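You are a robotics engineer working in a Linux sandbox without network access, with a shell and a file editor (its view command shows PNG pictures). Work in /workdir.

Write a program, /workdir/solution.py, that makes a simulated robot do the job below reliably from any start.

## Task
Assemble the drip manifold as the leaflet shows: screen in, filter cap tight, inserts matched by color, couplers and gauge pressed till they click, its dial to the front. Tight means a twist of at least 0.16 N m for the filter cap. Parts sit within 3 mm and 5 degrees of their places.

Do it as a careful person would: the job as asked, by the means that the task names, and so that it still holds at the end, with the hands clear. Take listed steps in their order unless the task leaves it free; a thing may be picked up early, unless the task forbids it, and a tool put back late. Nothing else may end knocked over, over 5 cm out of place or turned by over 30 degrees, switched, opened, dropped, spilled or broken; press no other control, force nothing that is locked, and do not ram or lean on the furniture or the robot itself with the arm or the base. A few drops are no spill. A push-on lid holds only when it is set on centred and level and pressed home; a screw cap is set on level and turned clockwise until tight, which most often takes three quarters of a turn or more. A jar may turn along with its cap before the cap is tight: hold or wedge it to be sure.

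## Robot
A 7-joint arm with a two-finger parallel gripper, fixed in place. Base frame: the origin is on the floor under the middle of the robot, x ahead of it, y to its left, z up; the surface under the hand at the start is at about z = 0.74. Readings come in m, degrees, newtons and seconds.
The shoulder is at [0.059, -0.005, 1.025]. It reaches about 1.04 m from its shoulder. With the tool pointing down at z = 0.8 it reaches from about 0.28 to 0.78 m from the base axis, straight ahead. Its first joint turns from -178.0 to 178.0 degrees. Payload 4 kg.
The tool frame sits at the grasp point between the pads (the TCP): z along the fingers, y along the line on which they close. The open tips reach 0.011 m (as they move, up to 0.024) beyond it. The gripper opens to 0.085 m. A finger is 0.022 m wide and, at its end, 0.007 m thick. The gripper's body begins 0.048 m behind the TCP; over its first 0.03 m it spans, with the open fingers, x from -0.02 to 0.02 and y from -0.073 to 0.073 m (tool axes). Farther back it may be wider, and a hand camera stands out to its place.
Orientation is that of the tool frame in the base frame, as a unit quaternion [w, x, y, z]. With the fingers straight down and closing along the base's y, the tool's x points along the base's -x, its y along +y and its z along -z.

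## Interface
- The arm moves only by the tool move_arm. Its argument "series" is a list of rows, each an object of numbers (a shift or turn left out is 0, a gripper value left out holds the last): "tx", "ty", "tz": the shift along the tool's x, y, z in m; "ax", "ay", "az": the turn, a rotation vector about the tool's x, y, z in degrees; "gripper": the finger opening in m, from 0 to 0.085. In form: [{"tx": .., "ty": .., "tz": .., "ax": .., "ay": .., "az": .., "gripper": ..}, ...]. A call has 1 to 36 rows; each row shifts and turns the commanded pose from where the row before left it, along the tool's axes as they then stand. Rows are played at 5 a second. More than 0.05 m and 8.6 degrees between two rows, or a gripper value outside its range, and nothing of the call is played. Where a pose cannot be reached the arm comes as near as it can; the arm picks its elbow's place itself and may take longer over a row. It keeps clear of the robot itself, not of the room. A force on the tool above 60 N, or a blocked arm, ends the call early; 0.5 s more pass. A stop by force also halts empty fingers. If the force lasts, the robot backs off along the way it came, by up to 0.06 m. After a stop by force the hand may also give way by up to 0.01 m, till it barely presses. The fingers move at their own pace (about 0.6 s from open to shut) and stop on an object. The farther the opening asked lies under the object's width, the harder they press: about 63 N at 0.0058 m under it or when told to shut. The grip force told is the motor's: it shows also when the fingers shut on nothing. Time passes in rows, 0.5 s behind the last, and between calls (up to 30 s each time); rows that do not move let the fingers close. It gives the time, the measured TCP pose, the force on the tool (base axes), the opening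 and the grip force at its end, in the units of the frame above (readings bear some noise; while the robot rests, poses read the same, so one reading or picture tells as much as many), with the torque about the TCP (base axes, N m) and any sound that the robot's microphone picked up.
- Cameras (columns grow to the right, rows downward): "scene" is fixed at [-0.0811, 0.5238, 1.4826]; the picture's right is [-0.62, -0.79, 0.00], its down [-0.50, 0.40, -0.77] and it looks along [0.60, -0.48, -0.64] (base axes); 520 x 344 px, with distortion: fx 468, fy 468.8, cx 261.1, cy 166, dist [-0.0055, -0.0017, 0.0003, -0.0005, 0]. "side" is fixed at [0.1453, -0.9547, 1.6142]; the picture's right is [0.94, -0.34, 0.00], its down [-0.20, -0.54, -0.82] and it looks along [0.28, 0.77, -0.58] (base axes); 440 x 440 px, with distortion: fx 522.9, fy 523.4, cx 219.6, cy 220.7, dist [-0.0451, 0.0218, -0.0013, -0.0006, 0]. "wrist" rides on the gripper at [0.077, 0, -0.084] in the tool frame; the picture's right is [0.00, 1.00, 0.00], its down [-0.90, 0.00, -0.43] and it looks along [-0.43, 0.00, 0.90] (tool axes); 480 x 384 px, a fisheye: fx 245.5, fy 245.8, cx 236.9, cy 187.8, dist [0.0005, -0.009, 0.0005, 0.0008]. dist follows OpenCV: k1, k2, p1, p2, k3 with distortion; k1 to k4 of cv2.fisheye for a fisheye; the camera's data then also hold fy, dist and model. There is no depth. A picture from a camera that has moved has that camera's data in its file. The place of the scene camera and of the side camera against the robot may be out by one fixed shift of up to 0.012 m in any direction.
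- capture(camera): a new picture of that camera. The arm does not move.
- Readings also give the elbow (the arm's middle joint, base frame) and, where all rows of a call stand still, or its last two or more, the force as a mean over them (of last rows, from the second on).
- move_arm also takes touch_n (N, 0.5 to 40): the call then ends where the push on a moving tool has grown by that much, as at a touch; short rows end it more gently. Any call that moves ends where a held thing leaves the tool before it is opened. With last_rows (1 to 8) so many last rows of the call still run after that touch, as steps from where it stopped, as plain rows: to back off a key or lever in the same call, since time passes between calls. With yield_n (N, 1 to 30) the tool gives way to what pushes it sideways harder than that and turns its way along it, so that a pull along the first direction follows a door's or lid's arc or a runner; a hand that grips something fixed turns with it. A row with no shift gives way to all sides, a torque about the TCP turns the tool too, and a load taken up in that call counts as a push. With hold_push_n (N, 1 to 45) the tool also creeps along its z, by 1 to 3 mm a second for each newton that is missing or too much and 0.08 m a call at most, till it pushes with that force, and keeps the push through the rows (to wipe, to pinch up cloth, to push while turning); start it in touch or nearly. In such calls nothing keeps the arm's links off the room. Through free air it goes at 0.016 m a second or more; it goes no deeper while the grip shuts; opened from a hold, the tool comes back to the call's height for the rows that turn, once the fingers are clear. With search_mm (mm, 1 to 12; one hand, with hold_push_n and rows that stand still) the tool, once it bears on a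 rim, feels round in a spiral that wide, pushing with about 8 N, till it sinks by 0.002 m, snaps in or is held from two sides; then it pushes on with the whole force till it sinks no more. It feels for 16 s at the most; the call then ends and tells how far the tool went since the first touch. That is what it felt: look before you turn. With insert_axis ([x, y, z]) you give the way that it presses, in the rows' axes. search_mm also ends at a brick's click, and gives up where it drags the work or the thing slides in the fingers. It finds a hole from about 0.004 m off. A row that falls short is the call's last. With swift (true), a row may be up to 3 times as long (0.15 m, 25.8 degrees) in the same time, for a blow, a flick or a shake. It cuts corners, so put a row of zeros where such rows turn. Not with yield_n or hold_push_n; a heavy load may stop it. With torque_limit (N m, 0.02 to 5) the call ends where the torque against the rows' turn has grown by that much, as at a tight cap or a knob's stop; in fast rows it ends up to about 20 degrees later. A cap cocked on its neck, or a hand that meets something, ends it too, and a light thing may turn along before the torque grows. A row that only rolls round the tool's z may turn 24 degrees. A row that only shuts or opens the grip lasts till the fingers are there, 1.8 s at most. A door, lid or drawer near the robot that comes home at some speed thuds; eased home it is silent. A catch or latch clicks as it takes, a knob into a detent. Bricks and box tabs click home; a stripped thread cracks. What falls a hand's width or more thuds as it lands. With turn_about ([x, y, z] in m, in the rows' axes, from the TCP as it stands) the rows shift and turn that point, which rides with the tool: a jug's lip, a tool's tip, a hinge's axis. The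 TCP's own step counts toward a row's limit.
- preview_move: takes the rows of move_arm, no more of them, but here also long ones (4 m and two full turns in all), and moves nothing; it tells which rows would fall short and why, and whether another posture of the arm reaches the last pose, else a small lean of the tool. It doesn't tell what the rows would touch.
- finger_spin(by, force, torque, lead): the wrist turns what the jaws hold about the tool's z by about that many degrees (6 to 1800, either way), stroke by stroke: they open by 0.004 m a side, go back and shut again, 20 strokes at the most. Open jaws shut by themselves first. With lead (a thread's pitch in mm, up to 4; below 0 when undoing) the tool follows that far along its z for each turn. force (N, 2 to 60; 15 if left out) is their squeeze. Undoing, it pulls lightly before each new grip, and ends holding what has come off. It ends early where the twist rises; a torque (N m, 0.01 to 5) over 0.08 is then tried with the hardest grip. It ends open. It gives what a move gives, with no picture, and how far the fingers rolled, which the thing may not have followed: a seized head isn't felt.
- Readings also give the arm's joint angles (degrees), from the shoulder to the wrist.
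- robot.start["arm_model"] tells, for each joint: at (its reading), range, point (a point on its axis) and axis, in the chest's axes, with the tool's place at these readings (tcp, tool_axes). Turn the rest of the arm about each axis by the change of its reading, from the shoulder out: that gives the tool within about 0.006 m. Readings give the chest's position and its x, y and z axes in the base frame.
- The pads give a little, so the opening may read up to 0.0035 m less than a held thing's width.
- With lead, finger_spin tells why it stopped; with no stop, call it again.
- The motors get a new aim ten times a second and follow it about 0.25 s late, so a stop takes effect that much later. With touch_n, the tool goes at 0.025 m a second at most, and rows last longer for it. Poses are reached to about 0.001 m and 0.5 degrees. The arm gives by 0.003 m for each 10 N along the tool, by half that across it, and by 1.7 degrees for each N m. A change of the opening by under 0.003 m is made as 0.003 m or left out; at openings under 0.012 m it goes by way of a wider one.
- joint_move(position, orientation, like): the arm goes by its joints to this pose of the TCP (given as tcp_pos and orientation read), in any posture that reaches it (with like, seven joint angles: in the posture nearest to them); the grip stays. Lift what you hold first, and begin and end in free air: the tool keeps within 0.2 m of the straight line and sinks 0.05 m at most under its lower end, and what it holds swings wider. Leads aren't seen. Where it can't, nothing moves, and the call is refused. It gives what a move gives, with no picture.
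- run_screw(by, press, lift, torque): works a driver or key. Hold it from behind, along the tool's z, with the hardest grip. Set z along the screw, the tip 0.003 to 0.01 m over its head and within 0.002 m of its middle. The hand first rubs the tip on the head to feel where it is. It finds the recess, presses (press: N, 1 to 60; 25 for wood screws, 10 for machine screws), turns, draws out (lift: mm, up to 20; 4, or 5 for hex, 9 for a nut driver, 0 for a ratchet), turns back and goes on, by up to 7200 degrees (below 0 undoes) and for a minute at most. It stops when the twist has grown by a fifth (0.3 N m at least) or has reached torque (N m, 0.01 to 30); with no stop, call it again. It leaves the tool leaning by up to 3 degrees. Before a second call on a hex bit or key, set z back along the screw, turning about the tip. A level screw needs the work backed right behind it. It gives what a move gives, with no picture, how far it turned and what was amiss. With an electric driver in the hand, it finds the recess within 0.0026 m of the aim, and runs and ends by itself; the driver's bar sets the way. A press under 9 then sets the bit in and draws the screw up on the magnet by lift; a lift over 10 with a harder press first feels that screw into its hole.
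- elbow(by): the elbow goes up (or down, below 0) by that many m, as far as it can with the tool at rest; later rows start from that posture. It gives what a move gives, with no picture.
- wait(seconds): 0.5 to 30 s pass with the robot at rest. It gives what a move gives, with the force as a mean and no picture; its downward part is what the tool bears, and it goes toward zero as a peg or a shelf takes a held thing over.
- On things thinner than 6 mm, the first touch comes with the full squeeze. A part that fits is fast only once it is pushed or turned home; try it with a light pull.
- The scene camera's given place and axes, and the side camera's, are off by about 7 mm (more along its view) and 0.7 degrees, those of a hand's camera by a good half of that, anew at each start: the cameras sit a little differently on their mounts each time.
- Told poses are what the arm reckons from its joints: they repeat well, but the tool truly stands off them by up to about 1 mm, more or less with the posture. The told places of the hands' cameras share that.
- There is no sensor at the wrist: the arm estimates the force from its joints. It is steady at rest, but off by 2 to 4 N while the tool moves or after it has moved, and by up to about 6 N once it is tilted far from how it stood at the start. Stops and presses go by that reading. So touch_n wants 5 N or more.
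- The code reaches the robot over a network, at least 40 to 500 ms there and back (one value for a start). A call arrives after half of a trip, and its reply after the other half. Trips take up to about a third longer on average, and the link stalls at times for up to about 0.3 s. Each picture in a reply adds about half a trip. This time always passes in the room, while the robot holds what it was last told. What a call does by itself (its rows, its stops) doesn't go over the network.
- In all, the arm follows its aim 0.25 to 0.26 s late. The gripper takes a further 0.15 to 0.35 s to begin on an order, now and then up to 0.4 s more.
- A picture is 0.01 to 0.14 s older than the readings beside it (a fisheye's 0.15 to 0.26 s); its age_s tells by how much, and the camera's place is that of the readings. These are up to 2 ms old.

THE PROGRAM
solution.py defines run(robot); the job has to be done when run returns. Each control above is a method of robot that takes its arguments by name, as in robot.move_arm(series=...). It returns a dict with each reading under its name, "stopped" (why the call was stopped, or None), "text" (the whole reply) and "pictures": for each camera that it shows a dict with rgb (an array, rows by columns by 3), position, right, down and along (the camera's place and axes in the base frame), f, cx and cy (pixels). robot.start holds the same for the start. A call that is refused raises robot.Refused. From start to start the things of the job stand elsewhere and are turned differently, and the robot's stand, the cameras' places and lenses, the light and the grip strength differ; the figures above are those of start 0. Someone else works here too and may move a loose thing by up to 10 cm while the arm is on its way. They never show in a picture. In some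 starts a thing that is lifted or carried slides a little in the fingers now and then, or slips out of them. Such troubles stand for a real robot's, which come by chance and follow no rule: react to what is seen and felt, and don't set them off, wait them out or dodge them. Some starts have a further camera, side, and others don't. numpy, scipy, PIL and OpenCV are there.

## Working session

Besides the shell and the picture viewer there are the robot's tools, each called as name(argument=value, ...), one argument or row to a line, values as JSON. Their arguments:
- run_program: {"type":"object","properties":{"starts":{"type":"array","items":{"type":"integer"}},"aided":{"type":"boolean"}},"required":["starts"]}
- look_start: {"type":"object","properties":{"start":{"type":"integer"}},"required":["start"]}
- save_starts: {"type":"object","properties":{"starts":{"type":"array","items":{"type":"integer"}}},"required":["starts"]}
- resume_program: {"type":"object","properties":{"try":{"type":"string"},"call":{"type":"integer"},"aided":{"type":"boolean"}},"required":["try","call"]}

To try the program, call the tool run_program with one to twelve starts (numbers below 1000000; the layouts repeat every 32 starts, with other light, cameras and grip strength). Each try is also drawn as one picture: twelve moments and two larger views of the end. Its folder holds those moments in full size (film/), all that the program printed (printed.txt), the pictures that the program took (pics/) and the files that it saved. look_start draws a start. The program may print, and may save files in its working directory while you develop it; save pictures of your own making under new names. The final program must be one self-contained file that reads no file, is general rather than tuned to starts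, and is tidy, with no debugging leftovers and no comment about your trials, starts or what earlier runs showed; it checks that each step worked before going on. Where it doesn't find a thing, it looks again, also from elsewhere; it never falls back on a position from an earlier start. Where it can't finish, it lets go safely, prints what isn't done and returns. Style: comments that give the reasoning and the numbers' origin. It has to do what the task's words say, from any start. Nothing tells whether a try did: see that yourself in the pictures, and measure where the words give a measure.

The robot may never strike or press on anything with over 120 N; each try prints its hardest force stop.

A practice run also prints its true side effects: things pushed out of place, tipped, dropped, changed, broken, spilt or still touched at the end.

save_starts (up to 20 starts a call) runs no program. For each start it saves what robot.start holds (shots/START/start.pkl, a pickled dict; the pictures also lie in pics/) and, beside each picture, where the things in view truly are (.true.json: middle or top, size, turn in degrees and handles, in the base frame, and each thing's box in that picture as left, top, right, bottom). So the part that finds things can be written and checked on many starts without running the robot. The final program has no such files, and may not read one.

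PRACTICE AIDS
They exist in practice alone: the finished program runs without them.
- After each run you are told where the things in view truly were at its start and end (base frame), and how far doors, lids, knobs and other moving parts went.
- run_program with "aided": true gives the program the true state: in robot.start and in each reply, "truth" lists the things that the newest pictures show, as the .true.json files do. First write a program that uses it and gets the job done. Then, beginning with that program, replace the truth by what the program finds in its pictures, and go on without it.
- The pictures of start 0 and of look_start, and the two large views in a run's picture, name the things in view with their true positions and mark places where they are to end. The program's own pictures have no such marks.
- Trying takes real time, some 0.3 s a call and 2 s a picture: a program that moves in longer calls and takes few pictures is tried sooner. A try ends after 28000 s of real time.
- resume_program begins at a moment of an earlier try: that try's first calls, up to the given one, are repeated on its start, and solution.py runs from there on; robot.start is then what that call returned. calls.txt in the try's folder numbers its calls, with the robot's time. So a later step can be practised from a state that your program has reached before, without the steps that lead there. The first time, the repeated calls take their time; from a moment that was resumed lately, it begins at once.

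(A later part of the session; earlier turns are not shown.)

```bash
cd /workdir && cat src/e_see.py src/f_move.py
```

```text
def rough_manifold(view, table):
    """The manifold to about 2 cm from one picture: three collars in an evenly spaced row, brass at one end."""
    def places(look, height):
        found = [(view.on_level(centre, table + height), area) for centre, area in view.blobs(look)]
        # From 40 mm2, as half of a collar is hidden by its outlet, to a little over a whole collar.
        return [p for p, area in found if 4e-5 < area * (np.linalg.norm(p - view.eye) / view.f[0]) ** 2 < 1.6e-3]

    collars = {colour: places(PAINTS[colour][1][0], COLLAR_HEIGHT) for colour in INSERTS}
    brass, pitch = places(YELLOW, COLLAR_HEIGHT), OUTLETS_X[1] - OUTLETS_X[0]
    best, least = None, 0.04
    for colours in itertools.permutations(collars):
        for first, middle, last in itertools.product(*(collars[c] for c in colours)):
            along = unit(last - first + 1e-9)
            miss = np.linalg.norm(middle - along * pitch - first) + np.linalg.norm(middle + along * pitch - last)
            for x in (GAUGE_X, INLET_X):
                expected = middle + along * (x - OUTLETS_X[1])
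                miss += min([np.linalg.norm(p - expected) for p in brass] + [0.09]) / 4
            if miss < least:
                origin = (first + middle + last) / 3 - along * OUTLETS_X[1] - COLLAR_HEIGHT * UP
                best, least = (origin, bearing(along), colours), miss
    return best and Manifold(*best)


def calibrate(manifold, views, mount, reaches, doubt=1.0):
    """Fits the manifold's pose and the hand camera's mount together. Returns both and the edges' agreement."""
    def sights(x):
        for view in views:
            view.remount(x[4:])
        return [(manifold.shape, view, turn(UP, x[3]), x[:3]) for view in views]

    # The mount is told to within about 4 mm and 0.4 degrees; `doubt` is the share of that which is still open.
    spread = [0.01, 0.01, 0.005, 2.0] + [0.004 * doubt] * 3 + [0.007 * doubt] * 3
    x, agree = fit_edges(sights, np.r_[manifold.p, manifold.yaw, mount], spread, reaches)
    sights(x)
    return manifold.at(x[:3], x[3]), x[4:], agree


def port_shift(manifold, x, view):
    """How far this picture shows a port off its known place, as the told pose errs by a millimetre with the posture.

    None if the manifold isn't there."""
    pivot = manifold.point(x, 0, 0.07)

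    def sights(y):
        R = cv2.Rodrigues(y[3:])[0]
        return [(manifold.shape, view, R @ manifold.R, pivot + y[:3] + R @ (manifold.p - pivot))]

    y, agree = fit_edges(sights, np.zeros(6), [0.001] * 3 + [0.002] * 3, (4, 3, 2, 2))
    return y[:3] if agree > 0.35 else None


def refine(part, views, reaches, across=0.004, up=0.0005, slope=1e-3):
    """The part's place fitted to these pictures; its score joins the match of colours and of edges."""
    spread = [across, across, up, 10.0 if part.rest.turns else 1e-3, slope]
    x, agree = fit_edges(lambda x: [part.moved(*x).sight(view) for view in views], np.zeros(5), spread, reaches)
    part = part.moved(*x)
    part.score = agree * np.mean([part.match(view) for view in views])
    return part


def spot(kind, view, table, plausible):
    """Guesses for parts of this kind: each patch of a key colour, tried in every way that it can lie."""
    found = []
    for key, centre, area in [(PAINT[key], *blob) for key in kind.keys for blob in view.blobs(PAINTS[key][1][0])]:
        ground = view.on_level(centre, table + kind.width / 2)
        # The patch covers between a tenth of the part's cross-section and a little more than its side.
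        size = area * (np.linalg.norm(ground - view.eye) / view.f[0]) ** 2
        if not (plausible(ground) and 0.1 * kind.width ** 2 < size < 1.6 * kind.width * kind.length):
            continue
        for rest in kind.rests:
            guesses = []
            for yaw in range(0, 360, 20) if rest.turns else [0]:
                level = table + rest.height
                part = Part(kind, rest, view.on_level(centre, level), yaw)
                pixels, paints, cell = rest.shape.render(view, part.R, part.p)
                pixels = pixels[paints == key]
                if 0.4 * area < len(pixels) * cell < 2.5 * area:
                    part = part.moved(*(part.middle - view.on_level(pixels.mean(0), level)))
                    guesses.append((part.match(view), part))
            match, part = max(guesses, key=lambda guess: guess[0], default=(0, None))
            if match > 0.55:
                found.append(refine(part, [view], (4, 2, 2)))
    return [part for part in found if part.score > 0.3]


def triangulate(guess, source, views):
    """A guess from one picture, fitted to two. A dropped part may lie on the plate or the holder, or lean on either."""
    def two_best(part):
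        return sorted(((part.match(view), i) for i, view in enumerate(views)), reverse=True)[:2]

    pixel = source.project(guess.middle)
    levels = [guess.moved(*(source.on_level(pixel, guess.middle[2] + rise) - guess.middle))
              for rise in ([0] if guess.rest is guess.kind.in_holder else (0, 0.005, 0.01, 0.016, 0.022))]
    pair = [views[i] for _, i in two_best(guess)]
    flat = refine(guess, pair, (3, 2, 2))
    raised = max(levels, key=lambda part: sum(match for match, _ in two_best(part)))
    if flat.score > 0.6 or len(levels) == 1:
        return flat
    pair = [views[i] for _, i in two_best(raised)]
    raised = refine(raised, pair, (5, 4, 3, 2, 2), up=0.004, slope=10.0 if guess.rest.lies else 1e-3)
    # Lying flat on the table is by far the likeliest, and nothing sinks into the table.
    return raised if raised.score > flat.score + 0.1 and raised.middle[2] > guess.middle[2] else flat


def detect(kinds, views, table, plausible, taken):
    """The best supported parts, at most one for each entry of `kinds`, outside the `taken` blocks."""
    guesses = [(part, view) for kind in dict.fromkeys(kinds) for view in views for part in spot(kind, view, table, plausible)]
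    tried, ranked = [], []
    for guess, source in sorted(guesses, key=lambda entry: -entry[0].score):
        if any(guess.rest is other.rest and np.abs(guess.p - other.p).max() < 0.006 and abs(wrap(guess.yaw - other.yaw)) < 30
               for other in tried):
            continue
        tried.append(guess)
        # Two pictures have to agree, which a print on the leaflet or a wrong way of lying can't bring about.
        showing = [view for view in views if view.faces(guess.middle)]
        if len(showing) >= 2:
            part = triangulate(guess, source, showing)
            # Rivals for one spot are ranked by all pictures. The usual way to stand wins a near tie,
            # as a cap looks much the same either way up.
            rank = part.score / 2 + np.mean([part.match(view) for view in showing]) + 0.06 * (part.rest is part.kind.rests[0])
            ranked.append((rank, part))
    wanted, taken, found = list(kinds), list(taken), []
    for _, part in sorted(ranked, key=lambda entry: -entry[0]):
        if part.kind in wanted and part.score > 0.35 and all(block.distance(part.middle) > 0.003 for block in taken):
            wanted.remove(part.kind)
            taken += part.blocks()
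            found.append(part)
    return found


def find_leaflet(views, manifold):
    """The leaflet as blocks: an A3 sheet that leans back by 27 degrees, sought behind the manifold."""
    width, height, lean = 0.42, 0.297, turn(X, -27)
    rim = np.array([(s * width / 2, 0, t * height, s, 0, 0) for s in (-1, 1) for t in np.linspace(0.05, 0.95, 10)]
                   + [(s * width / 2, 0, t * height, 0, 0, 2 * t - 1) for t in (0, 1) for s in np.linspace(-0.9, 0.9, 12)])
    inside, outside = ((rim[:, :3] + k * rim[:, 3:]) @ lean.T for k in (-0.008, 0.012))
    papers = [cv2.GaussianBlur(np.clip(0.5 * view.shade - 3 * view.warmth, 0, 0.5), (0, 0), 1.5) for view in views]

    def contrast(poses):
        total = np.zeros(len(poses))
        R = np.array([manifold.R @ turn(UP, yaw) for yaw in poses[:, 2]])
        foot = manifold.p + poses[:, :2] @ manifold.R[:, :2].T
        for view, paper in zip(views, papers):
            a, b = (view.project(np.einsum("nij,kj->nki", R, points) + foot[:, None]) for points in (inside, outside))
            total += ((view.at(paper, a) - view.at(paper, b)) * (view.shows(a) & view.shows(b))).sum(1)
        best = np.argmax(total)
        return poses[best], R[best], foot[best]

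    def grid(centre, halves, steps):
        return np.array(list(itertools.product(*(np.arange(c - h, c + h + s / 2, s) for c, h, s in zip(centre, halves, steps)))))

    rough = contrast(grid((0.05, 0.22, 0), (0.25, 0.15, 30), (0.0125, 0.0125, 3)))[0]
    _, R, foot = contrast(grid(rough, (0.015, 0.015, 3), (0.003, 0.003, 1)))
    # 10 mm are added all round for the error of this search; the prop behind the sheet is 0.19 m deep.
    sheet = Block(R @ lean, foot + R @ lean @ [0, 0, height / 2], [width / 2 + 0.01, 0.012, height / 2 + 0.01])
    return [sheet, Block(R, foot + R @ [0, 0.13, 0.06], [width / 2 + 0.01, 0.07, 0.06])]


def find_hose(views, manifold):
    """The coil of hose as a block (0.33 m across, 0.085 m high): the ring that most pictures show as green."""
    steps = np.arange(-0.8, 0.8, 0.01)
    cells = np.stack([*np.meshgrid(steps, steps), np.full((len(steps),) * 2, 0.05)], -1) + manifold.p
    green = np.zeros(cells.shape[:2], np.float32)
    for view in views:
        pixels = view.project(cells)
        green += view.shows(pixels) & (view.at(view.looks, pixels) == GREEN)
    ring = np.abs(np.hypot(*np.mgrid[-17:18, -17:18]) - 14) < 2.5
    votes = cv2.filter2D(green, -1, (ring / ring.sum()).astype(np.float32), borderType=cv2.BORDER_CONSTANT)
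    best = np.unravel_index(np.argmax(votes), votes.shape)
    return [Block(np.eye(3), cells[best] - 0.007 * UP, [0.175, 0.045])] if votes[best] > 0.3 else []


TABLE = 0.74
LOOSE_HEIGHT = 0.08  # no loose part stands higher; they may be moved at any time, so all travel stays above
TRAVEL_GAP = 0.015
TOUCH = 8.0  # N; the force reading is off by up to 4 N in motion


class Trouble(Exception):
    """A step went otherwise than planned."""


def layer(top):
    """Everything below this height, as an obstacle."""
    return Block(np.eye(3), [0, 0, top - 1], [3, 3, 1])


@functools.lru_cache(maxsize=None)
def hand_points(millimetres):
    return np.vstack(fingers(millimetres / 1000) + [HAND_BODY])


def gaps(points, blocks):
    """The least distance from the points to each block; a thinned set will do for the far ones."""
    rough = [block.distance(points[::23]).min() for block in blocks]
    return np.array([block.distance(points).min() if gap < 0.07 else gap for block, gap in zip(blocks, rough)])


def hover(p, R, body, blocks):
    """The lowest place straight above p from where the hand can travel."""
    for rise in np.arange(0, 0.3, 0.005):
        if gaps(body @ R.T + p + rise * UP, blocks).min() >= TRAVEL_GAP:
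            break
    return p + rise * UP


class Arm:
    """The robot's controls in the base frame, with the latest readings."""

    def __init__(self, robot):
        self.robot, self.kinematics, self.mount = robot, Kinematics(robot.start), np.zeros(6)
        self.load = np.zeros((0, 3))  # points on what the fingers hold, in the tool frame
        self.clicked = False
        self.read(robot.start)

    def read(self, reply):
        self.p, self.q = np.array(reply["tcp_pos"]), np.array(reply["joint angles"])
        self.R = Rotation.from_quat(np.roll(reply["orientation"], -1)).as_matrix()
        self.opening = min(max(reply["opening"], 0.0), 0.085)
        self.clicked |= "snap" in str(reply.get("heard"))
        return reply

    def body(self):
        return np.vstack([hand_points(round(1000 * self.opening)), self.load])

    def view(self, picture):
        view = View(picture, self.mount)
        # The fingers' model is good to 2 mm, which is 5 px at their distance.
        view.cover([points @ view.tool.T + view.tcp for points in fingers(self.opening)], 4)
        return view

    def mask_load(self, view):
        view.cover([self.load @ view.tool.T + view.tcp] if len(self.load) else [], 4)
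        return view

    def look(self):
        self.read(self.robot.wait(seconds=0.5))  # the picture is up to 0.26 s old
        return self.view(self.robot.capture(camera="wrist")["pictures"]["wrist"])

    def grip(self, opening):
        self.read(self.robot.move_arm(series=[{"gripper": float(np.clip(opening, 0, 0.085))}, {"tz": 0.0}]))

    def glide(self, p, R=None, touch=None):
        """In a straight line to this pose. Returns why it stopped early, if it did."""
        twist = rotvec(self.R.T @ (self.R if R is None else R))
        step = 0.005 if touch else 0.025
        count = max(math.ceil(np.linalg.norm(p - self.p) / step), math.ceil(np.degrees(np.linalg.norm(twist)) / 6), 1)
        count, rows = min(count, 35), []
        for i in range(count):
            shift = (p - self.p) / count @ self.R @ cv2.Rodrigues(twist * i / count)[0]
            rows.append(dict(zip(("tx", "ty", "tz", "ax", "ay", "az"), map(float, [*shift, *np.degrees(twist / count)]))))
        guard = {"touch_n": touch} if touch else {}
        return self.read(self.robot.move_arm(series=rows + [{"tz": 0.0}], **guard))["stopped"]

    def push(self, force, axis=None, search=None):
        """Presses along the tool (or this axis) and eases off again."""
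        how = {"search_mm": search} if search else {}
        along = {} if axis is None else {"insert_axis": (axis @ self.R).tolist()}
        self.read(self.robot.move_arm(series=[{"tz": 0.0}] * 10, hold_push_n=min(force, 45), **along, **how))
        if force > 45 and not self.clicked:
            # That is the most the arm holds by itself. The rest comes from its give, 0.3 mm for each newton.
            self.read(self.robot.move_arm(series=[{"tz": 0.0003 * (force - 45) / 3}] * 3 + [{"tz": 0.0}] * 3))
        self.read(self.robot.move_arm(series=[{"tz": 0.0}] * 6, hold_push_n=3, **along))

    def rise(self, blocks):
        """Straight up till the hand is clear of the blocks."""
        if gaps(self.body() @ self.R.T + self.p, blocks).min() < TRAVEL_GAP - 0.003:
            self.glide(hover(self.p, self.R, self.body(), blocks))

    def raised(self, p, R, height):
        """The pose lifted to this height and drawn toward the shoulder until it can be reached, with its joints."""
        p, inward = np.array([p[0], p[1], height]), -heading(bearing(p - self.kinematics.shoulder))
        for shift in np.arange(0, 0.25, 0.02):
            q = self.kinematics.posture(p + shift * inward, R)
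            if q is not None:
                return p + shift * inward, R, q
        return None

    def least_gap(self, postures, blocks):
        """The hand's least distance from the blocks while the joints turn evenly from posture to posture."""
        body, least = self.body(), np.inf
        for a, b in zip(postures, postures[1:]):
            for q in np.linspace(a, b, 2 + int(np.abs(b - a).max() / 2.5)):
                p, R = self.kinematics.forward(q)[:2]
                least = min(least, gaps(body @ R.T + p, blocks).min())
        return least

    def travel(self, p, R, blocks):
        """By the joints to a pose in free air, over the lowest way that stays clear of the blocks."""
        goal = self.kinematics.posture(p, R)
        if goal is None or self.least_gap([goal, goal], blocks) < TRAVEL_GAP / 2:
            raise Trouble("a pose is out of reach")
        self.rise(blocks)
        needed = max(min(TRAVEL_GAP, *(self.least_gap([q, q], blocks) for q in (self.q, goal))) - 0.003, 0.003)
        for height in min(self.p[2], p[2]) + np.arange(0, 0.45, 0.025):
            way = [self.raised(*end, height) for end in ((self.p, self.R), (p, R)) if end[0][2] < height - 0.01]
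            way.append((p, R, goal))
            if None not in way and self.least_gap([self.q] + [q for _, _, q in way], blocks) > needed:
                break
        else:
            raise Trouble("no free way")
        for pose in way:
            self.swing(*pose)

    def swing(self, p, R, q, splits=3):
        """One move by the joints. It is refused if it bows too far from the straight line, and is then made in halves."""
        orientation = np.roll(Rotation.from_matrix(R).as_quat(), 1)
        try:
            reply = self.read(self.robot.joint_move(position=p.tolist(), orientation=orientation.tolist(), like=q.tolist()))
        except self.robot.Refused as refusal:
            if not splits:
                raise Trouble(str(refusal)) from refusal
            middle = (self.q + q) / 2
            self.swing(*self.kinematics.forward(middle)[:2], middle, splits - 1)
            return self.swing(p, R, q, splits - 1)
        if reply["stopped"]:
            raise Trouble(reply["stopped"])
```

```bash
cd /workdir && sed -n 48,112p src/c_fit.py; cat src/g_plan.py
```

```text
    def block(self, R, p):
        """The cylinder that encloses it, for a thing with the pose R, p."""
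        middle = self.at + self.axes[:, 2] * (self.h.max() + self.h.min()) / 2
        return Block(R @ self.axes, p + R @ middle, [self.r.max(), np.ptp(self.h) / 2])

    def cast(self, eye, rays):
        """Distance to the first surface along each ray (inf for a miss), and that surface's paint."""
        o, d = (eye - self.at) @ self.axes, (rays @ self.axes)[:, None, :]
        r, h, dr, dh = self.r[:-1], self.h[:-1], np.diff(self.r), np.diff(self.h)
        flat = np.abs(dh) < 1e-6
        with np.errstate(all="ignore"):
            slope = dr / np.where(flat, 1.0, dh)
            base, grow = r + slope * (o[2] - h), slope * d[..., 2]
            a = d[..., 0] ** 2 + d[..., 1] ** 2 - grow ** 2
            b = o[0] * d[..., 0] + o[1] * d[..., 1] - base * grow
            root = np.sqrt(b * b - a * (o[0] ** 2 + o[1] ** 2 - base ** 2))
            t = np.where(flat, (h - o[2]) / d[..., 2], np.stack([(-b - root) / a, (-b + root) / a]))
            radius = np.hypot(o[0] + t * d[..., 0], o[1] + t * d[..., 1])
            share = np.where(flat, (radius - r) / dr, (o[2] + t * d[..., 2] - h) / dh)
            t = np.where((share >= 0) & (share <= 1) & (t > 0), t, np.inf).min(0)
        return t.min(1), self.paint[t.argmin(1)]

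    def lines(self, eye, spacing):
        """Points and tangents on all rims and on the lines where the sides turn away from the eye."""
        o = (eye - self.at) @ self.axes
        points, tangents = [], []
        for r, h in zip(self.r, self.h):
            a = np.linspace(0, 2 * math.pi, int(2 * math.pi * r / spacing), endpoint=False)
            points.append(np.column_stack([r * np.cos(a), r * np.sin(a), np.full_like(a, h)]))
            tangents.append(np.column_stack([-np.sin(a), np.cos(a), 0 * a]))
        for r, h, dr, dh in zip(self.r, self.h, np.diff(self.r), np.diff(self.h)):
            cosine = (r + dr / dh * (o[2] - h)) / math.hypot(o[0], o[1]) if abs(dh) > 1e-6 else 2.0
            count = int(math.hypot(dr, dh) / spacing)
            for sign in (-1, 1) if abs(cosine) < 1 and count else ():
                a = math.atan2(o[1], o[0]) + sign * math.acos(cosine)
                out, share = np.array([math.cos(a), math.sin(a), 0.0]), (np.arange(count)[:, None] + 0.5) / count
                points.append((r + dr * share) * out + (h + dh * share) * UP)
                tangents.append(np.tile(unit(dr * out + dh * UP), (count, 1)))
        return np.vstack(points) @ self.axes.T + self.at, np.vstack(tangents) @ self.axes.T


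class Shape:
    """A thing made of turned shapes, seen against a `ground` paint."""

    def __init__(self, solids, ground="ground"):
        self.solids, self.ground = solids, PAINT[ground]
        self.skin = np.vstack([s.lines(s.at + s.axes[:, 0], 0.005)[0] for s in solids])

    def cast(self, eye, rays):
        depth, paint = np.full(len(rays), np.inf), np.full(len(rays), self.ground)
        for solid in self.solids:
            t, p = solid.cast(eye, rays)
            depth, paint = np.minimum(t, depth), np.where(t < depth, p, paint)
        return depth, paint

    def paints(self, view, R, p, pixels):
        return self.cast((view.eye - p) @ R, view.rays(pixels) @ R)[1]

    def render(self, view, R, p):
        """The pixels that it covers (of a grid of about 28 by 28), their paints and the area of one grid cell."""
        corners = view.project(self.skin @ R.T + p)
        low, high = corners.min(0), corners.max(0)
        step = max(0.7, math.sqrt(np.prod(high - low)) / 28)
        pixels = np.stack(np.meshgrid(*(np.arange(a + step / 2, b, step) for a, b in zip(low, high))), -1).reshape(-1, 2)


class Bench:
    """What stands on the table, as far as it has been seen."""

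    def __init__(self, manifold, fixtures):
        self.manifold, self.fixtures, self.table = manifold, fixtures, manifold.p[2]
        self.parts, self.holder = [], []

    def blocks(self, but=None):
        loose = [block for part in self.parts if part is not but for block in part.blocks()]
        return self.manifold.blocks() + self.fixtures + self.holder + loose

    def travel_blocks(self):
        return self.blocks() + [layer(self.table + LOOSE_HEIGHT)]

    def plausible(self, point):
        return np.linalg.norm(point - self.manifold.p) < 0.7 and all(block.distance(point) > 0 for block in self.fixtures)

    def update(self, kinds, views):
        """Takes the loose parts from these pictures. Those that they don't account for stay where they were known."""
        found = detect(kinds, views, self.table, self.plausible, self.manifold.blocks() + self.fixtures)
        for old in sorted(self.parts, key=lambda part: sum(view.faces(part.middle) for view in views)):
            if (sum(part.kind is old.kind for part in found) < kinds.count(old.kind)
                    and all(np.linalg.norm(part.middle - old.middle) > 0.02 for part in found)):
                found.append(old)
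        self.parts = found
        # The holder, 190 by 50 by 22 mm, has the gauge 72 mm from its middle and the inserts in a row before the dial.
        held = [part for part in found if part.rest is part.kind.in_holder]
        for gauge in [part for part in held if part.kind is GAUGE]:
            row = -0.03 * gauge.R[:, 1]
            row = row + sum(part.p - gauge.p for part in held if unit(row) @ unit(part.p - gauge.p + 1e-9) > 0.97)
            centre = np.array([*gauge.p[:2], self.table + 0.011]) + 0.072 * heading(bearing(row))
            self.holder = [Block(turn(UP, bearing(row)), centre, [0.097, 0.027, 0.011])]

    def port_poses(self, kind, x):
        """The axes, foot and cost for a part in its port. A small part may be let go 7 mm deep, to slide in by itself.

        A gauge that can't be set in with its dial to the front is turned later, which is a detour."""
        foot = self.manifold.point(x, 0, max(kind.seat, kind.mouth - 0.007) if kind.width < 0.02 else kind.seat)
        return [(self.manifold.R @ turn(UP, yaw), foot, 6 if yaw and kind is GAUGE else 0) for yaw in range(0, 360, 15)]

    def table_poses(self, kind, rest):
        """The same on the freest spot in front of the manifold. A part lies along it, so the wrist can lean either way."""
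        spots = [self.manifold.point(x, y, rest.height) for x in np.arange(-0.14, 0.15, 0.02) for y in (-0.11, -0.125, -0.14)]
        spot = max(spots, key=lambda spot: min(min(block.distance(spot) for block in self.blocks()), 0.075)
                   - 0.03 * np.linalg.norm(spot - self.manifold.p))
        turns = [self.manifold.R @ turn(UP, yaw) @ rest.R @ turn(UP, spin)
                 for yaw in ((90, -90) if rest.turns else [0]) for spin in ([0] if kind is GAUGE else range(0, 360, 15))]
        return [(R, spot - R[:, 2] * kind.length / 2, 0) for R in turns]


class Grasp:
    """A part's axes and foot in the tool frame, its width between the pads, and the opening that they come with."""

    def __init__(self, kind, R, p, width, opening):
        self.kind, self.R, self.p, self.width, self.opening = kind, R, p, width, opening
        self.lean = math.degrees(math.acos(np.clip(-R[2, 2], -1, 1)))
        self.points = kind.shape.skin @ R.T + p

    def tool(self, R, p):
        """The TCP and the tool's axes that give the part the axes R and the foot p."""
        return p - R @ self.R.T @ self.p, R @ self.R.T

    def moved(self, x):
        """Shifted by x[:3] and turned by the rotation vector x[3:] about the spot where the pads bear."""
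        pivot, R = self.p + self.kind.hold * self.R[:, 2], cv2.Rodrigues(np.array(x[3:], float))[0]
        return Grasp(self.kind, R @ self.R, pivot + x[:3] + R @ (self.p - pivot), self.width, self.opening)


# Where a part may bear on the pads: across them and back from their tips (m), and what that costs against a deep,
# central hold. A leaning hand needs the pads' corners for thin parts, or the tips would meet the table.
PADS = [(0, 0.009, 0), (0, 0.006, 0.4), (0.005, 0.005, 1), (-0.005, 0.005, 1), (0.007, 0.003, 2), (-0.007, 0.003, 2)]
PLAYS = [(0.016, 0), (0.008, 2.5)]  # how much wider than a part the fingers come, and the cost of less room for error


def slant_cost(R):
    """Grows as the tool leaves the vertical, and faster as its jaws leave the level."""
    tilt, roll = math.degrees(math.acos(np.clip(-R[2, 2], -1, 1))), math.degrees(math.asin(min(abs(R[2, 1]), 1)))
    return (tilt / 32) ** 2 + (roll / 12) ** 2 if tilt < 63 and roll < 31 else np.inf


class Planner:
    """Chooses how to hold a part, so that the hand can come straight down both where it is and where it goes."""

    def __init__(self, kinematics, bench):
        self.kinematics, self.bench = kinematics, bench

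    def pose_cost(self, p, R, grasp, blocks):
        """How crowded and how awkward a pose is; inf where it can't be taken."""
        points = np.vstack([hand_points(round(1000 * w)) for w in (grasp.width, grasp.opening)]) @ R.T + p
        lowest = points[:, 2].min() - self.bench.table
        # The hand also has to get there from the height at which it travels with the part.
        top = p + UP * max(0.05, LOOSE_HEIGHT + TRAVEL_GAP - lowest + 0.02)
        if lowest < 0.0015 or not self.kinematics.reaches(top, R) or (room := gaps(points, blocks)).min() < 0.0015:
            return np.inf
        low, high = self.kinematics.posture(p, R), self.kinematics.posture(top, R)
        if low is None or high is None or np.abs(high - low).max() > 45:
            return np.inf
        crowding = np.sum((np.maximum(0.012 - room, 0) / 0.005) ** 2)
        return crowding + (low[6] / 200) ** 2 + (low[4] / 80) ** 2 + abs(low[2]) / 80

    def best_place(self, grasp, poses):
        """The cost and the best one of these poses for a part that is held so."""
        best, blocks = (np.inf, None), self.bench.blocks()
        options = [(slant_cost(grasp.tool(R, p)[1]) + extra, R, p) for R, p, extra in poses]
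        for cost, R, p in sorted(options, key=lambda option: option[0]):
            if cost < best[0]:
                cost += self.pose_cost(*grasp.tool(R, p), grasp, blocks)
                best = min(best, (cost, (R, p)), key=lambda option: option[0])
        return best

    def best_grasp(self, part, poses=None):
        """The best grasp for taking the part to one of these poses, or (without them) for a straight hold. May be None."""
        kind, options = part.kind, []
        # The jaws close across the part's axis. The gauge is taken by its rim, and by its faces only if need be.
        for side in range(0, 360, 90 if kind is GAUGE else 15):
            width, extra = (0.02, 6) if kind is GAUGE and side % 180 == 0 else (kind.width, 0)
            for lean in range(-180, 180, 10) if poses else [0]:
                R = hand(side, lean).T
                # A part that is set in at a slant has to be gripped anew before it is pressed or turned.
                cost = slant_cost(part.R @ R.T) + extra + (1.5 if lean else 0)
                for (across, bite, shallow), (play, tight) in itertools.product(PADS, PLAYS) if cost < np.inf else ():
                    foot = np.array([across, 0, fingertip(width) - bite]) - kind.hold * R[:, 2]
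                    key = (side if kind is GAUGE else 0, lean, across, bite, play)
                    options.append((cost + shallow + tight, key, (kind, R, foot, width, width + play)))
        least, best, places, blocks = np.inf, None, {}, self.bench.blocks(but=part)
        for cost, key, hold in sorted(options, key=lambda option: option[0]):
            if cost + places.get(key, 0) >= least:
                continue
            grasp = Grasp(*hold)
            p, R = grasp.tool(part.R, part.p)
            cost += self.pose_cost(p, R, grasp, blocks)
            opened = hand_points(round(1000 * grasp.opening)) @ R.T + p
            if cost >= least or any(gaps(opened + dz * UP, part.blocks()).min() < 0.002 for dz in (0, 0.01, 0.02)):
                continue
            if key not in places:
                places[key] = self.best_place(grasp, poses)[0] if poses else 0
            if cost + places[key] < least:
                least, best = cost + places[key], grasp
        return best
```

```bash
cd /workdir && cat src/h_job.py
```

```text
ATTEMPTS = 8
CAP_TORQUE = 0.26  # N m; 0.16 is asked for, and the wrist's twist is only an estimate
CAP_PITCH = 3.0  # mm a turn
# Places to look from, in the manifold's frame: the TCP, the camera's bearing and the hand's lean.
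HIGH_VIEWS = [(-0.2, -0.03, 0.32, 180, -10), (0.3, -0.03, 0.32, 0, -10)]
# Opposite bearings and leans tell the camera's shift on its mount from a shift of the manifold.
LOW_VIEWS = [(0.33, 0, 0.17, 0, -10), (0.12, 0, 0.16, 0, 20), (-0.08, 0, 0.16, 0, -20), (-0.2, 0, 0.17, 0, -10),
             (0.03, -0.02, 0.17, 90, 0), (-0.25, 0, 0.17, 180, -10), (-0.1, 0, 0.16, 180, 20), (0.08, 0, 0.16, 180, -20),
             (0.28, 0, 0.17, 180, -10)]


class Job:
    def __init__(self, robot):
        self.robot, self.arm = robot, Arm(robot)
        self.bench = self.planner = self.held = None
        self.steps = []  # what is left to do: a kind of part and its port
        self.last_seen = {}  # where each kind of part went missing

    # Looking

    def look_from(self, p, R, blocks):
        """A picture from this pose or the nearest one within reach, in a list; empty if the hand can't get there."""
        pose = self.arm.raised(p, R, p[2])
        if pose is None:
            return []
        try:
            self.arm.travel(*pose[:2], blocks)
        except Trouble:
            return []
        return [self.arm.mask_load(self.arm.look())]

    def tour(self, manifold, places, blocks):
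        return [view for x, y, z, side, lean in places
                for view in self.look_from(manifold.point(x, y, z), hand(manifold.yaw + side, lean), blocks)]

    def find_manifold(self, blocks):
        """The manifold and a picture from above it. The first pictures give hints; else the hand looks all round."""
        first = [self.arm.view(p) if camera == "wrist" else View(p) for camera, p in self.robot.start["pictures"].items()]
        hints = [guess.p for guess in (rough_manifold(view, TABLE) for view in first) if guess]
        hints += [0.55 * heading(degrees) + TABLE * UP for degrees in (0, 40, 80, -40, -80)]
        self.arm.grip(0.085)
        for _ in range(len(hints) + 4):
            if not hints:
                break
            place = hints.pop(0)
            for view in self.look_from(place - 0.06 * heading(bearing(place)) + 0.32 * UP, hand(bearing(place), -15), blocks):
                guess = rough_manifold(view, TABLE)
                if guess and np.linalg.norm(guess.p - place) > 0.1:
                    hints.insert(0, guess.p)
                elif guess:
                    manifold, _, agree = calibrate(guess, [view], self.arm.mount, (12, 8, 5, 3, 2))
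                    if agree > 0.45:
                        return manifold, view
        raise Trouble("the manifold was not found")

    def survey(self):
        """Finds the manifold, the things round it and the parts, and calibrates the hand camera on the way."""
        unknown = [layer(TABLE + 0.28)]  # the leaflet, the tallest thing, is 0.265 m high
        manifold, view = self.find_manifold(unknown)
        views = [view] + self.tour(manifold, HIGH_VIEWS, unknown)
        views += self.tour(manifold, LOW_VIEWS, find_leaflet(views, manifold) + [layer(TABLE + 0.1)])
        manifold, self.arm.mount, agree = calibrate(manifold, views, self.arm.mount, (10, 6, 4, 3, 2, 2))
        if agree < 0.4:
            raise Trouble("the pictures of the manifold don't agree")
        self.bench = Bench(manifold, find_leaflet(views, manifold) + find_hose(views, manifold))
        self.planner = Planner(self.arm.kinematics, self.bench)
        self.steps = ([(SCREEN, FILTER_X), (CAP, FILTER_X)] + [(INSERTS[c], x) for c, x in zip(manifold.colours, OUTLETS_X)]
                      + [(COUPLER, x) for x in OUTLETS_X] + [(GAUGE, GAUGE_X)])
        self.bench.update([kind for kind, _ in self.steps], views)

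    def find(self, kind):
        """A loose part of this kind, the nearest first. One that is missing is looked for, as it may lie in the way."""
        manifold, kinds = self.bench.manifold, [kind for kind, _ in self.steps]
        x, y, _ = (self.last_seen.get(kind, manifold.p) - manifold.p) @ manifold.R
        # Round where it went missing; then along the table, nearest first, in front of the manifold and behind it.
        tours = [[(x, min(y, 0.05), 0.2, side, -10) for side in (0, 90, 180)]]
        tours += [[(along, -0.12, 0.2, 0, -10), (along, 0.04, 0.2, 90, 0), (along, -0.04, 0.2, 180, -10)]
                  for along in sorted(np.arange(-0.45, 0.5, 0.15), key=lambda along: abs(along - x))]
        while len(known := [part for part in self.bench.parts if part.kind is kind]) < kinds.count(kind) and tours:
            self.arm.grip(0.085)
            self.bench.update(kinds, self.tour(manifold, tours.pop(0), self.bench.travel_blocks()))
        if not known:
            raise Trouble(f"the {kind.name} was not found")
        return min(known, key=lambda part: np.linalg.norm(part.p[:2]))

    def confirm(self, part):
        """The part as a new picture shows it. Someone may have moved it."""
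        self.bench.parts.remove(part)
        self.last_seen[part.kind] = part.middle
        seen = refine(part, [self.arm.look()], (8, 5, 3, 2, 2), up=0.002 if part.rest is part.kind.in_port else 0.0005)
        if seen.score < 0.3:
            raise Trouble(f"the {part.kind.name} is not where it was")
        self.bench.parts.append(seen)
        return seen

    def relocate(self):
        """Finds the manifold anew, as it isn't fixed to the table either."""
        old, table = self.bench.manifold, self.bench.table
        places = [(0.1, 0, 0.27, 0, -10), (0, 0, 0.27, 90, 0), (-0.05, 0, 0.27, 180, -10)]
        views = self.tour(old, places, self.bench.fixtures + [layer(table + 0.13)])
        guesses = [old] + [old.at(guess.p, guess.yaw) for guess in (rough_manifold(view, table) for view in views) if guess]
        fits = [calibrate(guess, views, self.arm.mount, (12, 8, 5, 3, 2, 2), doubt=0.01) for guess in guesses if views]
        manifold, _, agree = max(fits, key=lambda fit: fit[2], default=(None, None, 0))
        if agree < 0.35:
            raise Trouble("the manifold is not where it was")
        self.bench.manifold = manifold

    def inspect(self, kind, x):
        """The part that sits in this port, at the height and turn that a picture from the side shows, or None."""
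        self.arm.grip(0.085)
        for side in (270, 0, 180) if kind is GAUGE else (90, 0, 180):
            manifold = self.bench.manifold
            guesses = [Part(kind, kind.in_port, manifold.point(x, 0, height + kind.length / 2), manifold.yaw + yaw)
                       for height in np.arange(kind.home, kind.mouth, 0.006) for yaw in range(0, 360, 20 if kind is GAUGE else 360)]
            blocks = self.bench.travel_blocks() + guesses[-1].blocks()
            for view in self.tour(manifold, [(x, 0, kind.mouth + kind.length + 0.015, side, 20)], blocks):
                bare = copy.copy(view)
                bare.cover([kind.in_port.shape.skin @ part.R.T + part.p for part in guesses], 4)
                shift = port_shift(manifold, x, bare)
                if shift is None:
                    self.relocate()
                    continue
                likely = sorted((part.moved(*shift) for part in guesses), key=lambda part: -part.match(view))[:6]
                seen = max((refine(part, [view], (5, 3, 2, 2), across=0.0003, up=0.004) for part in likely),
                           key=lambda part: part.score)
                if seen.score > 0.3:
                    placed = seen.moved(*-shift)
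                    placed.score = seen.score
                    return placed
        return None

    # Handling

    def rise(self):
        self.arm.rise(self.bench.travel_blocks())

    def hold(self, grasp):
        self.held, self.arm.load = grasp, grasp.points if grasp else np.zeros((0, 3))

    def check_hold(self):
        """The opening may read 3.5 mm under a held thing's width."""
        kind = self.held.kind
        if not -0.004 < self.arm.opening - self.held.width < 0.003:
            self.hold(None)
            self.last_seen[kind] = self.arm.p
            raise Trouble(f"the {kind.name} is not in the fingers")

    def take(self, part, grasp):
        """Comes down on the part with open fingers and closes them. It is looked at from above and again from close by."""
        arm = self.arm
        arm.grip(grasp.opening)
        p, R = grasp.tool(part.R, part.p)
        arm.travel(hover(p, R, arm.body(), self.bench.travel_blocks()), R, self.bench.travel_blocks())
        part = self.confirm(part)
        p, R = grasp.tool(part.R, part.p)
        arm.glide(np.array([*p[:2], arm.p[2]]), R)
        if arm.glide(p, R, TOUCH) and arm.p[2] > p[2] + 0.003:
            self.bench.parts.remove(part)
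            raise Trouble(f"the hand met something on its way to the {part.kind.name}")
        part = self.confirm(part)
        p, R = grasp.tool(part.R, part.p)
        if np.linalg.norm(p - arm.p) > 0.001:
            arm.glide(p, R, TOUCH)
        arm.grip(0)
        self.bench.parts.remove(part)
        # The jaws centre the part and square it; along the pads it stays where it was seen.
        foot = (part.p - arm.p) @ arm.R
        self.hold(grasp.moved(np.r_[(foot - grasp.p) * [1, 0, 1], 0, 0, 0]))
        self.check_hold()

    def look_in_hand(self):
        """Follows a slide of the part in the fingers. Returns the picture with the part masked."""
        view, grasp = self.arm.look(), self.held
        self.check_hold()

        def sights(x):
            moved = grasp.moved(x)
            return [(grasp.kind.shape, view, view.tool @ moved.R, view.tcp + view.tool @ moved.p)]

        # A part can pivot between the pads, and the gauge can also roll on its rim.
        spin = np.hypot([0.01, 0.04, 0.01], 0.05 * grasp.R[:, 1] * (grasp.kind is GAUGE))
        x, _ = fit_edges(sights, np.zeros(6), [0.001, 0.0005, 0.002, *spin], (8, 5, 3, 2, 2))
        self.hold(grasp.moved(x))
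        return self.arm.mask_load(view)

    def carry(self, poses):
        """Lifts the held part and brings it over the best of these poses, which is returned."""
        pose = self.planner.best_place(self.held, poses)[1]
        if pose is None:
            raise Trouble(f"there is no way to set the {self.held.kind.name} down")
        self.rise()
        self.check_hold()
        p, R = self.held.tool(*pose)
        blocks = self.bench.travel_blocks()
        try:
            # 15 mm more than is needed, so that the camera sees the part's foot clear of the port behind it.
            self.arm.travel(hover(p, R, self.arm.body(), blocks) + 0.015 * UP, R, blocks)
        finally:
            self.check_hold()
        return pose

    def lower(self, R, foot):
        """Brings the held part straight down to this pose, till it is felt. Returns how far its foot stays above."""
        p, tool = self.held.tool(R, foot)
        self.arm.glide(np.array([*p[:2], self.arm.p[2]]), tool)
        self.arm.glide(p - 0.003 * UP, tool, TOUCH)
        self.check_hold()
        return self.arm.p[2] - p[2]

    def let_go(self):
        kind, arm = self.held.kind, self.arm
        foot, R = arm.p + arm.R @ self.held.p, arm.R @ self.held.R
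        arm.grip(self.held.opening)
        self.hold(None)
        arm.rise(self.bench.travel_blocks() + [solid.block(R, foot) for solid in kind.shape.solids])

    def set_down(self, rests):
        """Puts the held part on the table in front of the manifold, to be found and taken anew."""
        kind = self.held.kind
        poses = [pose for rest in rests for pose in self.bench.table_poses(kind, rest)]
        R, foot = self.carry(poses)
        self.lower(R, foot)
        self.let_go()
        self.last_seen[kind] = foot

    def free_hand(self):
        """After a trouble: what is still held goes on the table, and the hand gets clear."""
        if self.held:
            try:
                self.set_down(self.held.kind.rests)
            except Trouble as trouble:
                print(f"  {trouble}")
        self.rise()

    def fetch(self, kind, x):
        """Ends holding a part in a way that suits the port. One that can't be taken so is first laid down nearer by."""
        for _ in range(3):
            part = self.find(kind)
            grasp = self.planner.best_grasp(part, self.bench.port_poses(kind, x))
            if grasp:
                return self.take(part, grasp)
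            for rest in [kind.lying] if kind is GAUGE else [kind.standing, kind.lying]:
                grasp = self.planner.best_grasp(part, self.bench.table_poses(kind, rest))
                if grasp:
                    self.take(part, grasp)
                    self.set_down([rest])
                    break
            else:
                self.bench.parts.remove(part)
        raise Trouble(f"the {kind.name} can't be reached")

    def seat(self, x):
        """Sets the held part into its port, by sight and then by feel."""
        kind = self.held.kind
        for _ in range(3):
            R, foot = self.carry(self.bench.port_poses(kind, x))
            self.arm.clicked = False
            shift = port_shift(self.bench.manifold, x, self.look_in_hand())
            if shift is None:
                self.relocate()
                continue
            short = self.lower(R, foot + shift)
            if short > 0.003:
                self.arm.push(10, axis=-UP, search=5)
                self.check_hold()
                short = self.arm.p[2] - self.held.tool(R, foot + shift)[0][2]
            if short < 0.004:
                return
        raise Trouble(f"the {kind.name} won't go into its port")

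    def screw_tight(self):
        for _ in range(3):
            reply = self.arm.read(self.robot.finger_spin(by=720, force=20, torque=CAP_TORQUE, lead=CAP_PITCH))
            if "torque" in (reply["stopped"] or ""):
                return True
        return False

    def press_on_top(self, top):
        """With the shut fingertips, for a fit that takes more force than the pads' friction can pass on."""
        arm, touching = self.arm, top + fingertip(0) * UP
        arm.glide(touching + 0.012 * UP)
        arm.grip(0)
        arm.glide(touching - 0.008 * UP, touch=TOUCH)
        for force in (32, 44, 53):  # a push fit takes up to 45 N, and the reading may be 4 N out
            if not arm.clicked:
                arm.push(force)
        arm.glide(touching + 0.02 * UP)

    def fasten(self):
        """Turns or presses the held part home and lets it go. Returns whether it was felt or heard to be fast."""
        arm, kind = self.arm, self.held.kind
        top = arm.p + arm.R @ (self.held.p + kind.length * self.held.R[:, 2])
        if kind is CAP:
            fast = self.screw_tight()
        elif kind.seat == kind.home:
            arm.push(12)
            fast = True
        else:
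            arm.push(20)
            fast = arm.clicked
        self.let_go()
        if not fast and kind is not CAP:
            self.press_on_top(top)
            fast = arm.clicked
        return fast

    def sits_right(self, part, height):
        """Within 2.5 mm of this height over the table and 4 degrees of the manifold's bearing (3 and 5 are allowed)."""
        return part.p[2] < self.bench.table + height + 0.0025 and abs(wrap(part.yaw - self.bench.manifold.yaw)) < 4

    def attempt(self, kind, x, placed, anew):
        """One go at a step. A part that is `placed` in its port is gripped straight and, if need be, set in `anew`."""
        if placed:
            grasp = self.planner.best_grasp(placed)
            if grasp is None:
                raise Trouble(f"the {kind.name} can't be gripped in its port")
            self.bench.parts.append(placed)
            self.take(placed, grasp)
            if anew and kind is CAP:
                self.arm.read(self.robot.finger_spin(by=-1440, force=40, lead=-CAP_PITCH))
                self.check_hold()
        else:
            self.fetch(kind, x)
        if anew:
            self.seat(x)
        if self.held.lean < 5:
            return self.fasten()
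        self.let_go()
        return None

    def install(self, kind, x):
        placed, anew = None, True
        for _ in range(ATTEMPTS):
            try:
                fast = self.attempt(kind, x, placed, anew)
            except Trouble as trouble:
                print(f"  {trouble}")
                self.free_hand()
                fast = None
            placed = self.inspect(kind, x)
            if placed and fast and self.sits_right(placed, kind.home):
                return
            # Only a part that sits well and has yet to be fastened stays in.
            anew = not (placed and fast is None and self.sits_right(placed, kind.seat))
        raise Trouble(f"the {kind.name} could not be fitted")

    def do(self):
        self.survey()
        while self.steps:
            kind, x = self.steps[0]
            self.install(kind, x)
            self.bench.manifold.add(*self.steps.pop(0))
            print(f"{kind.name} fitted")


def run(robot):
    job = Job(robot)
    try:
        job.do()
    except (Trouble, robot.Refused) as trouble:
        print(f"Stopped: {trouble}. Not done: {', '.join(kind.name for kind, _ in job.steps) or 'everything'}.")
```

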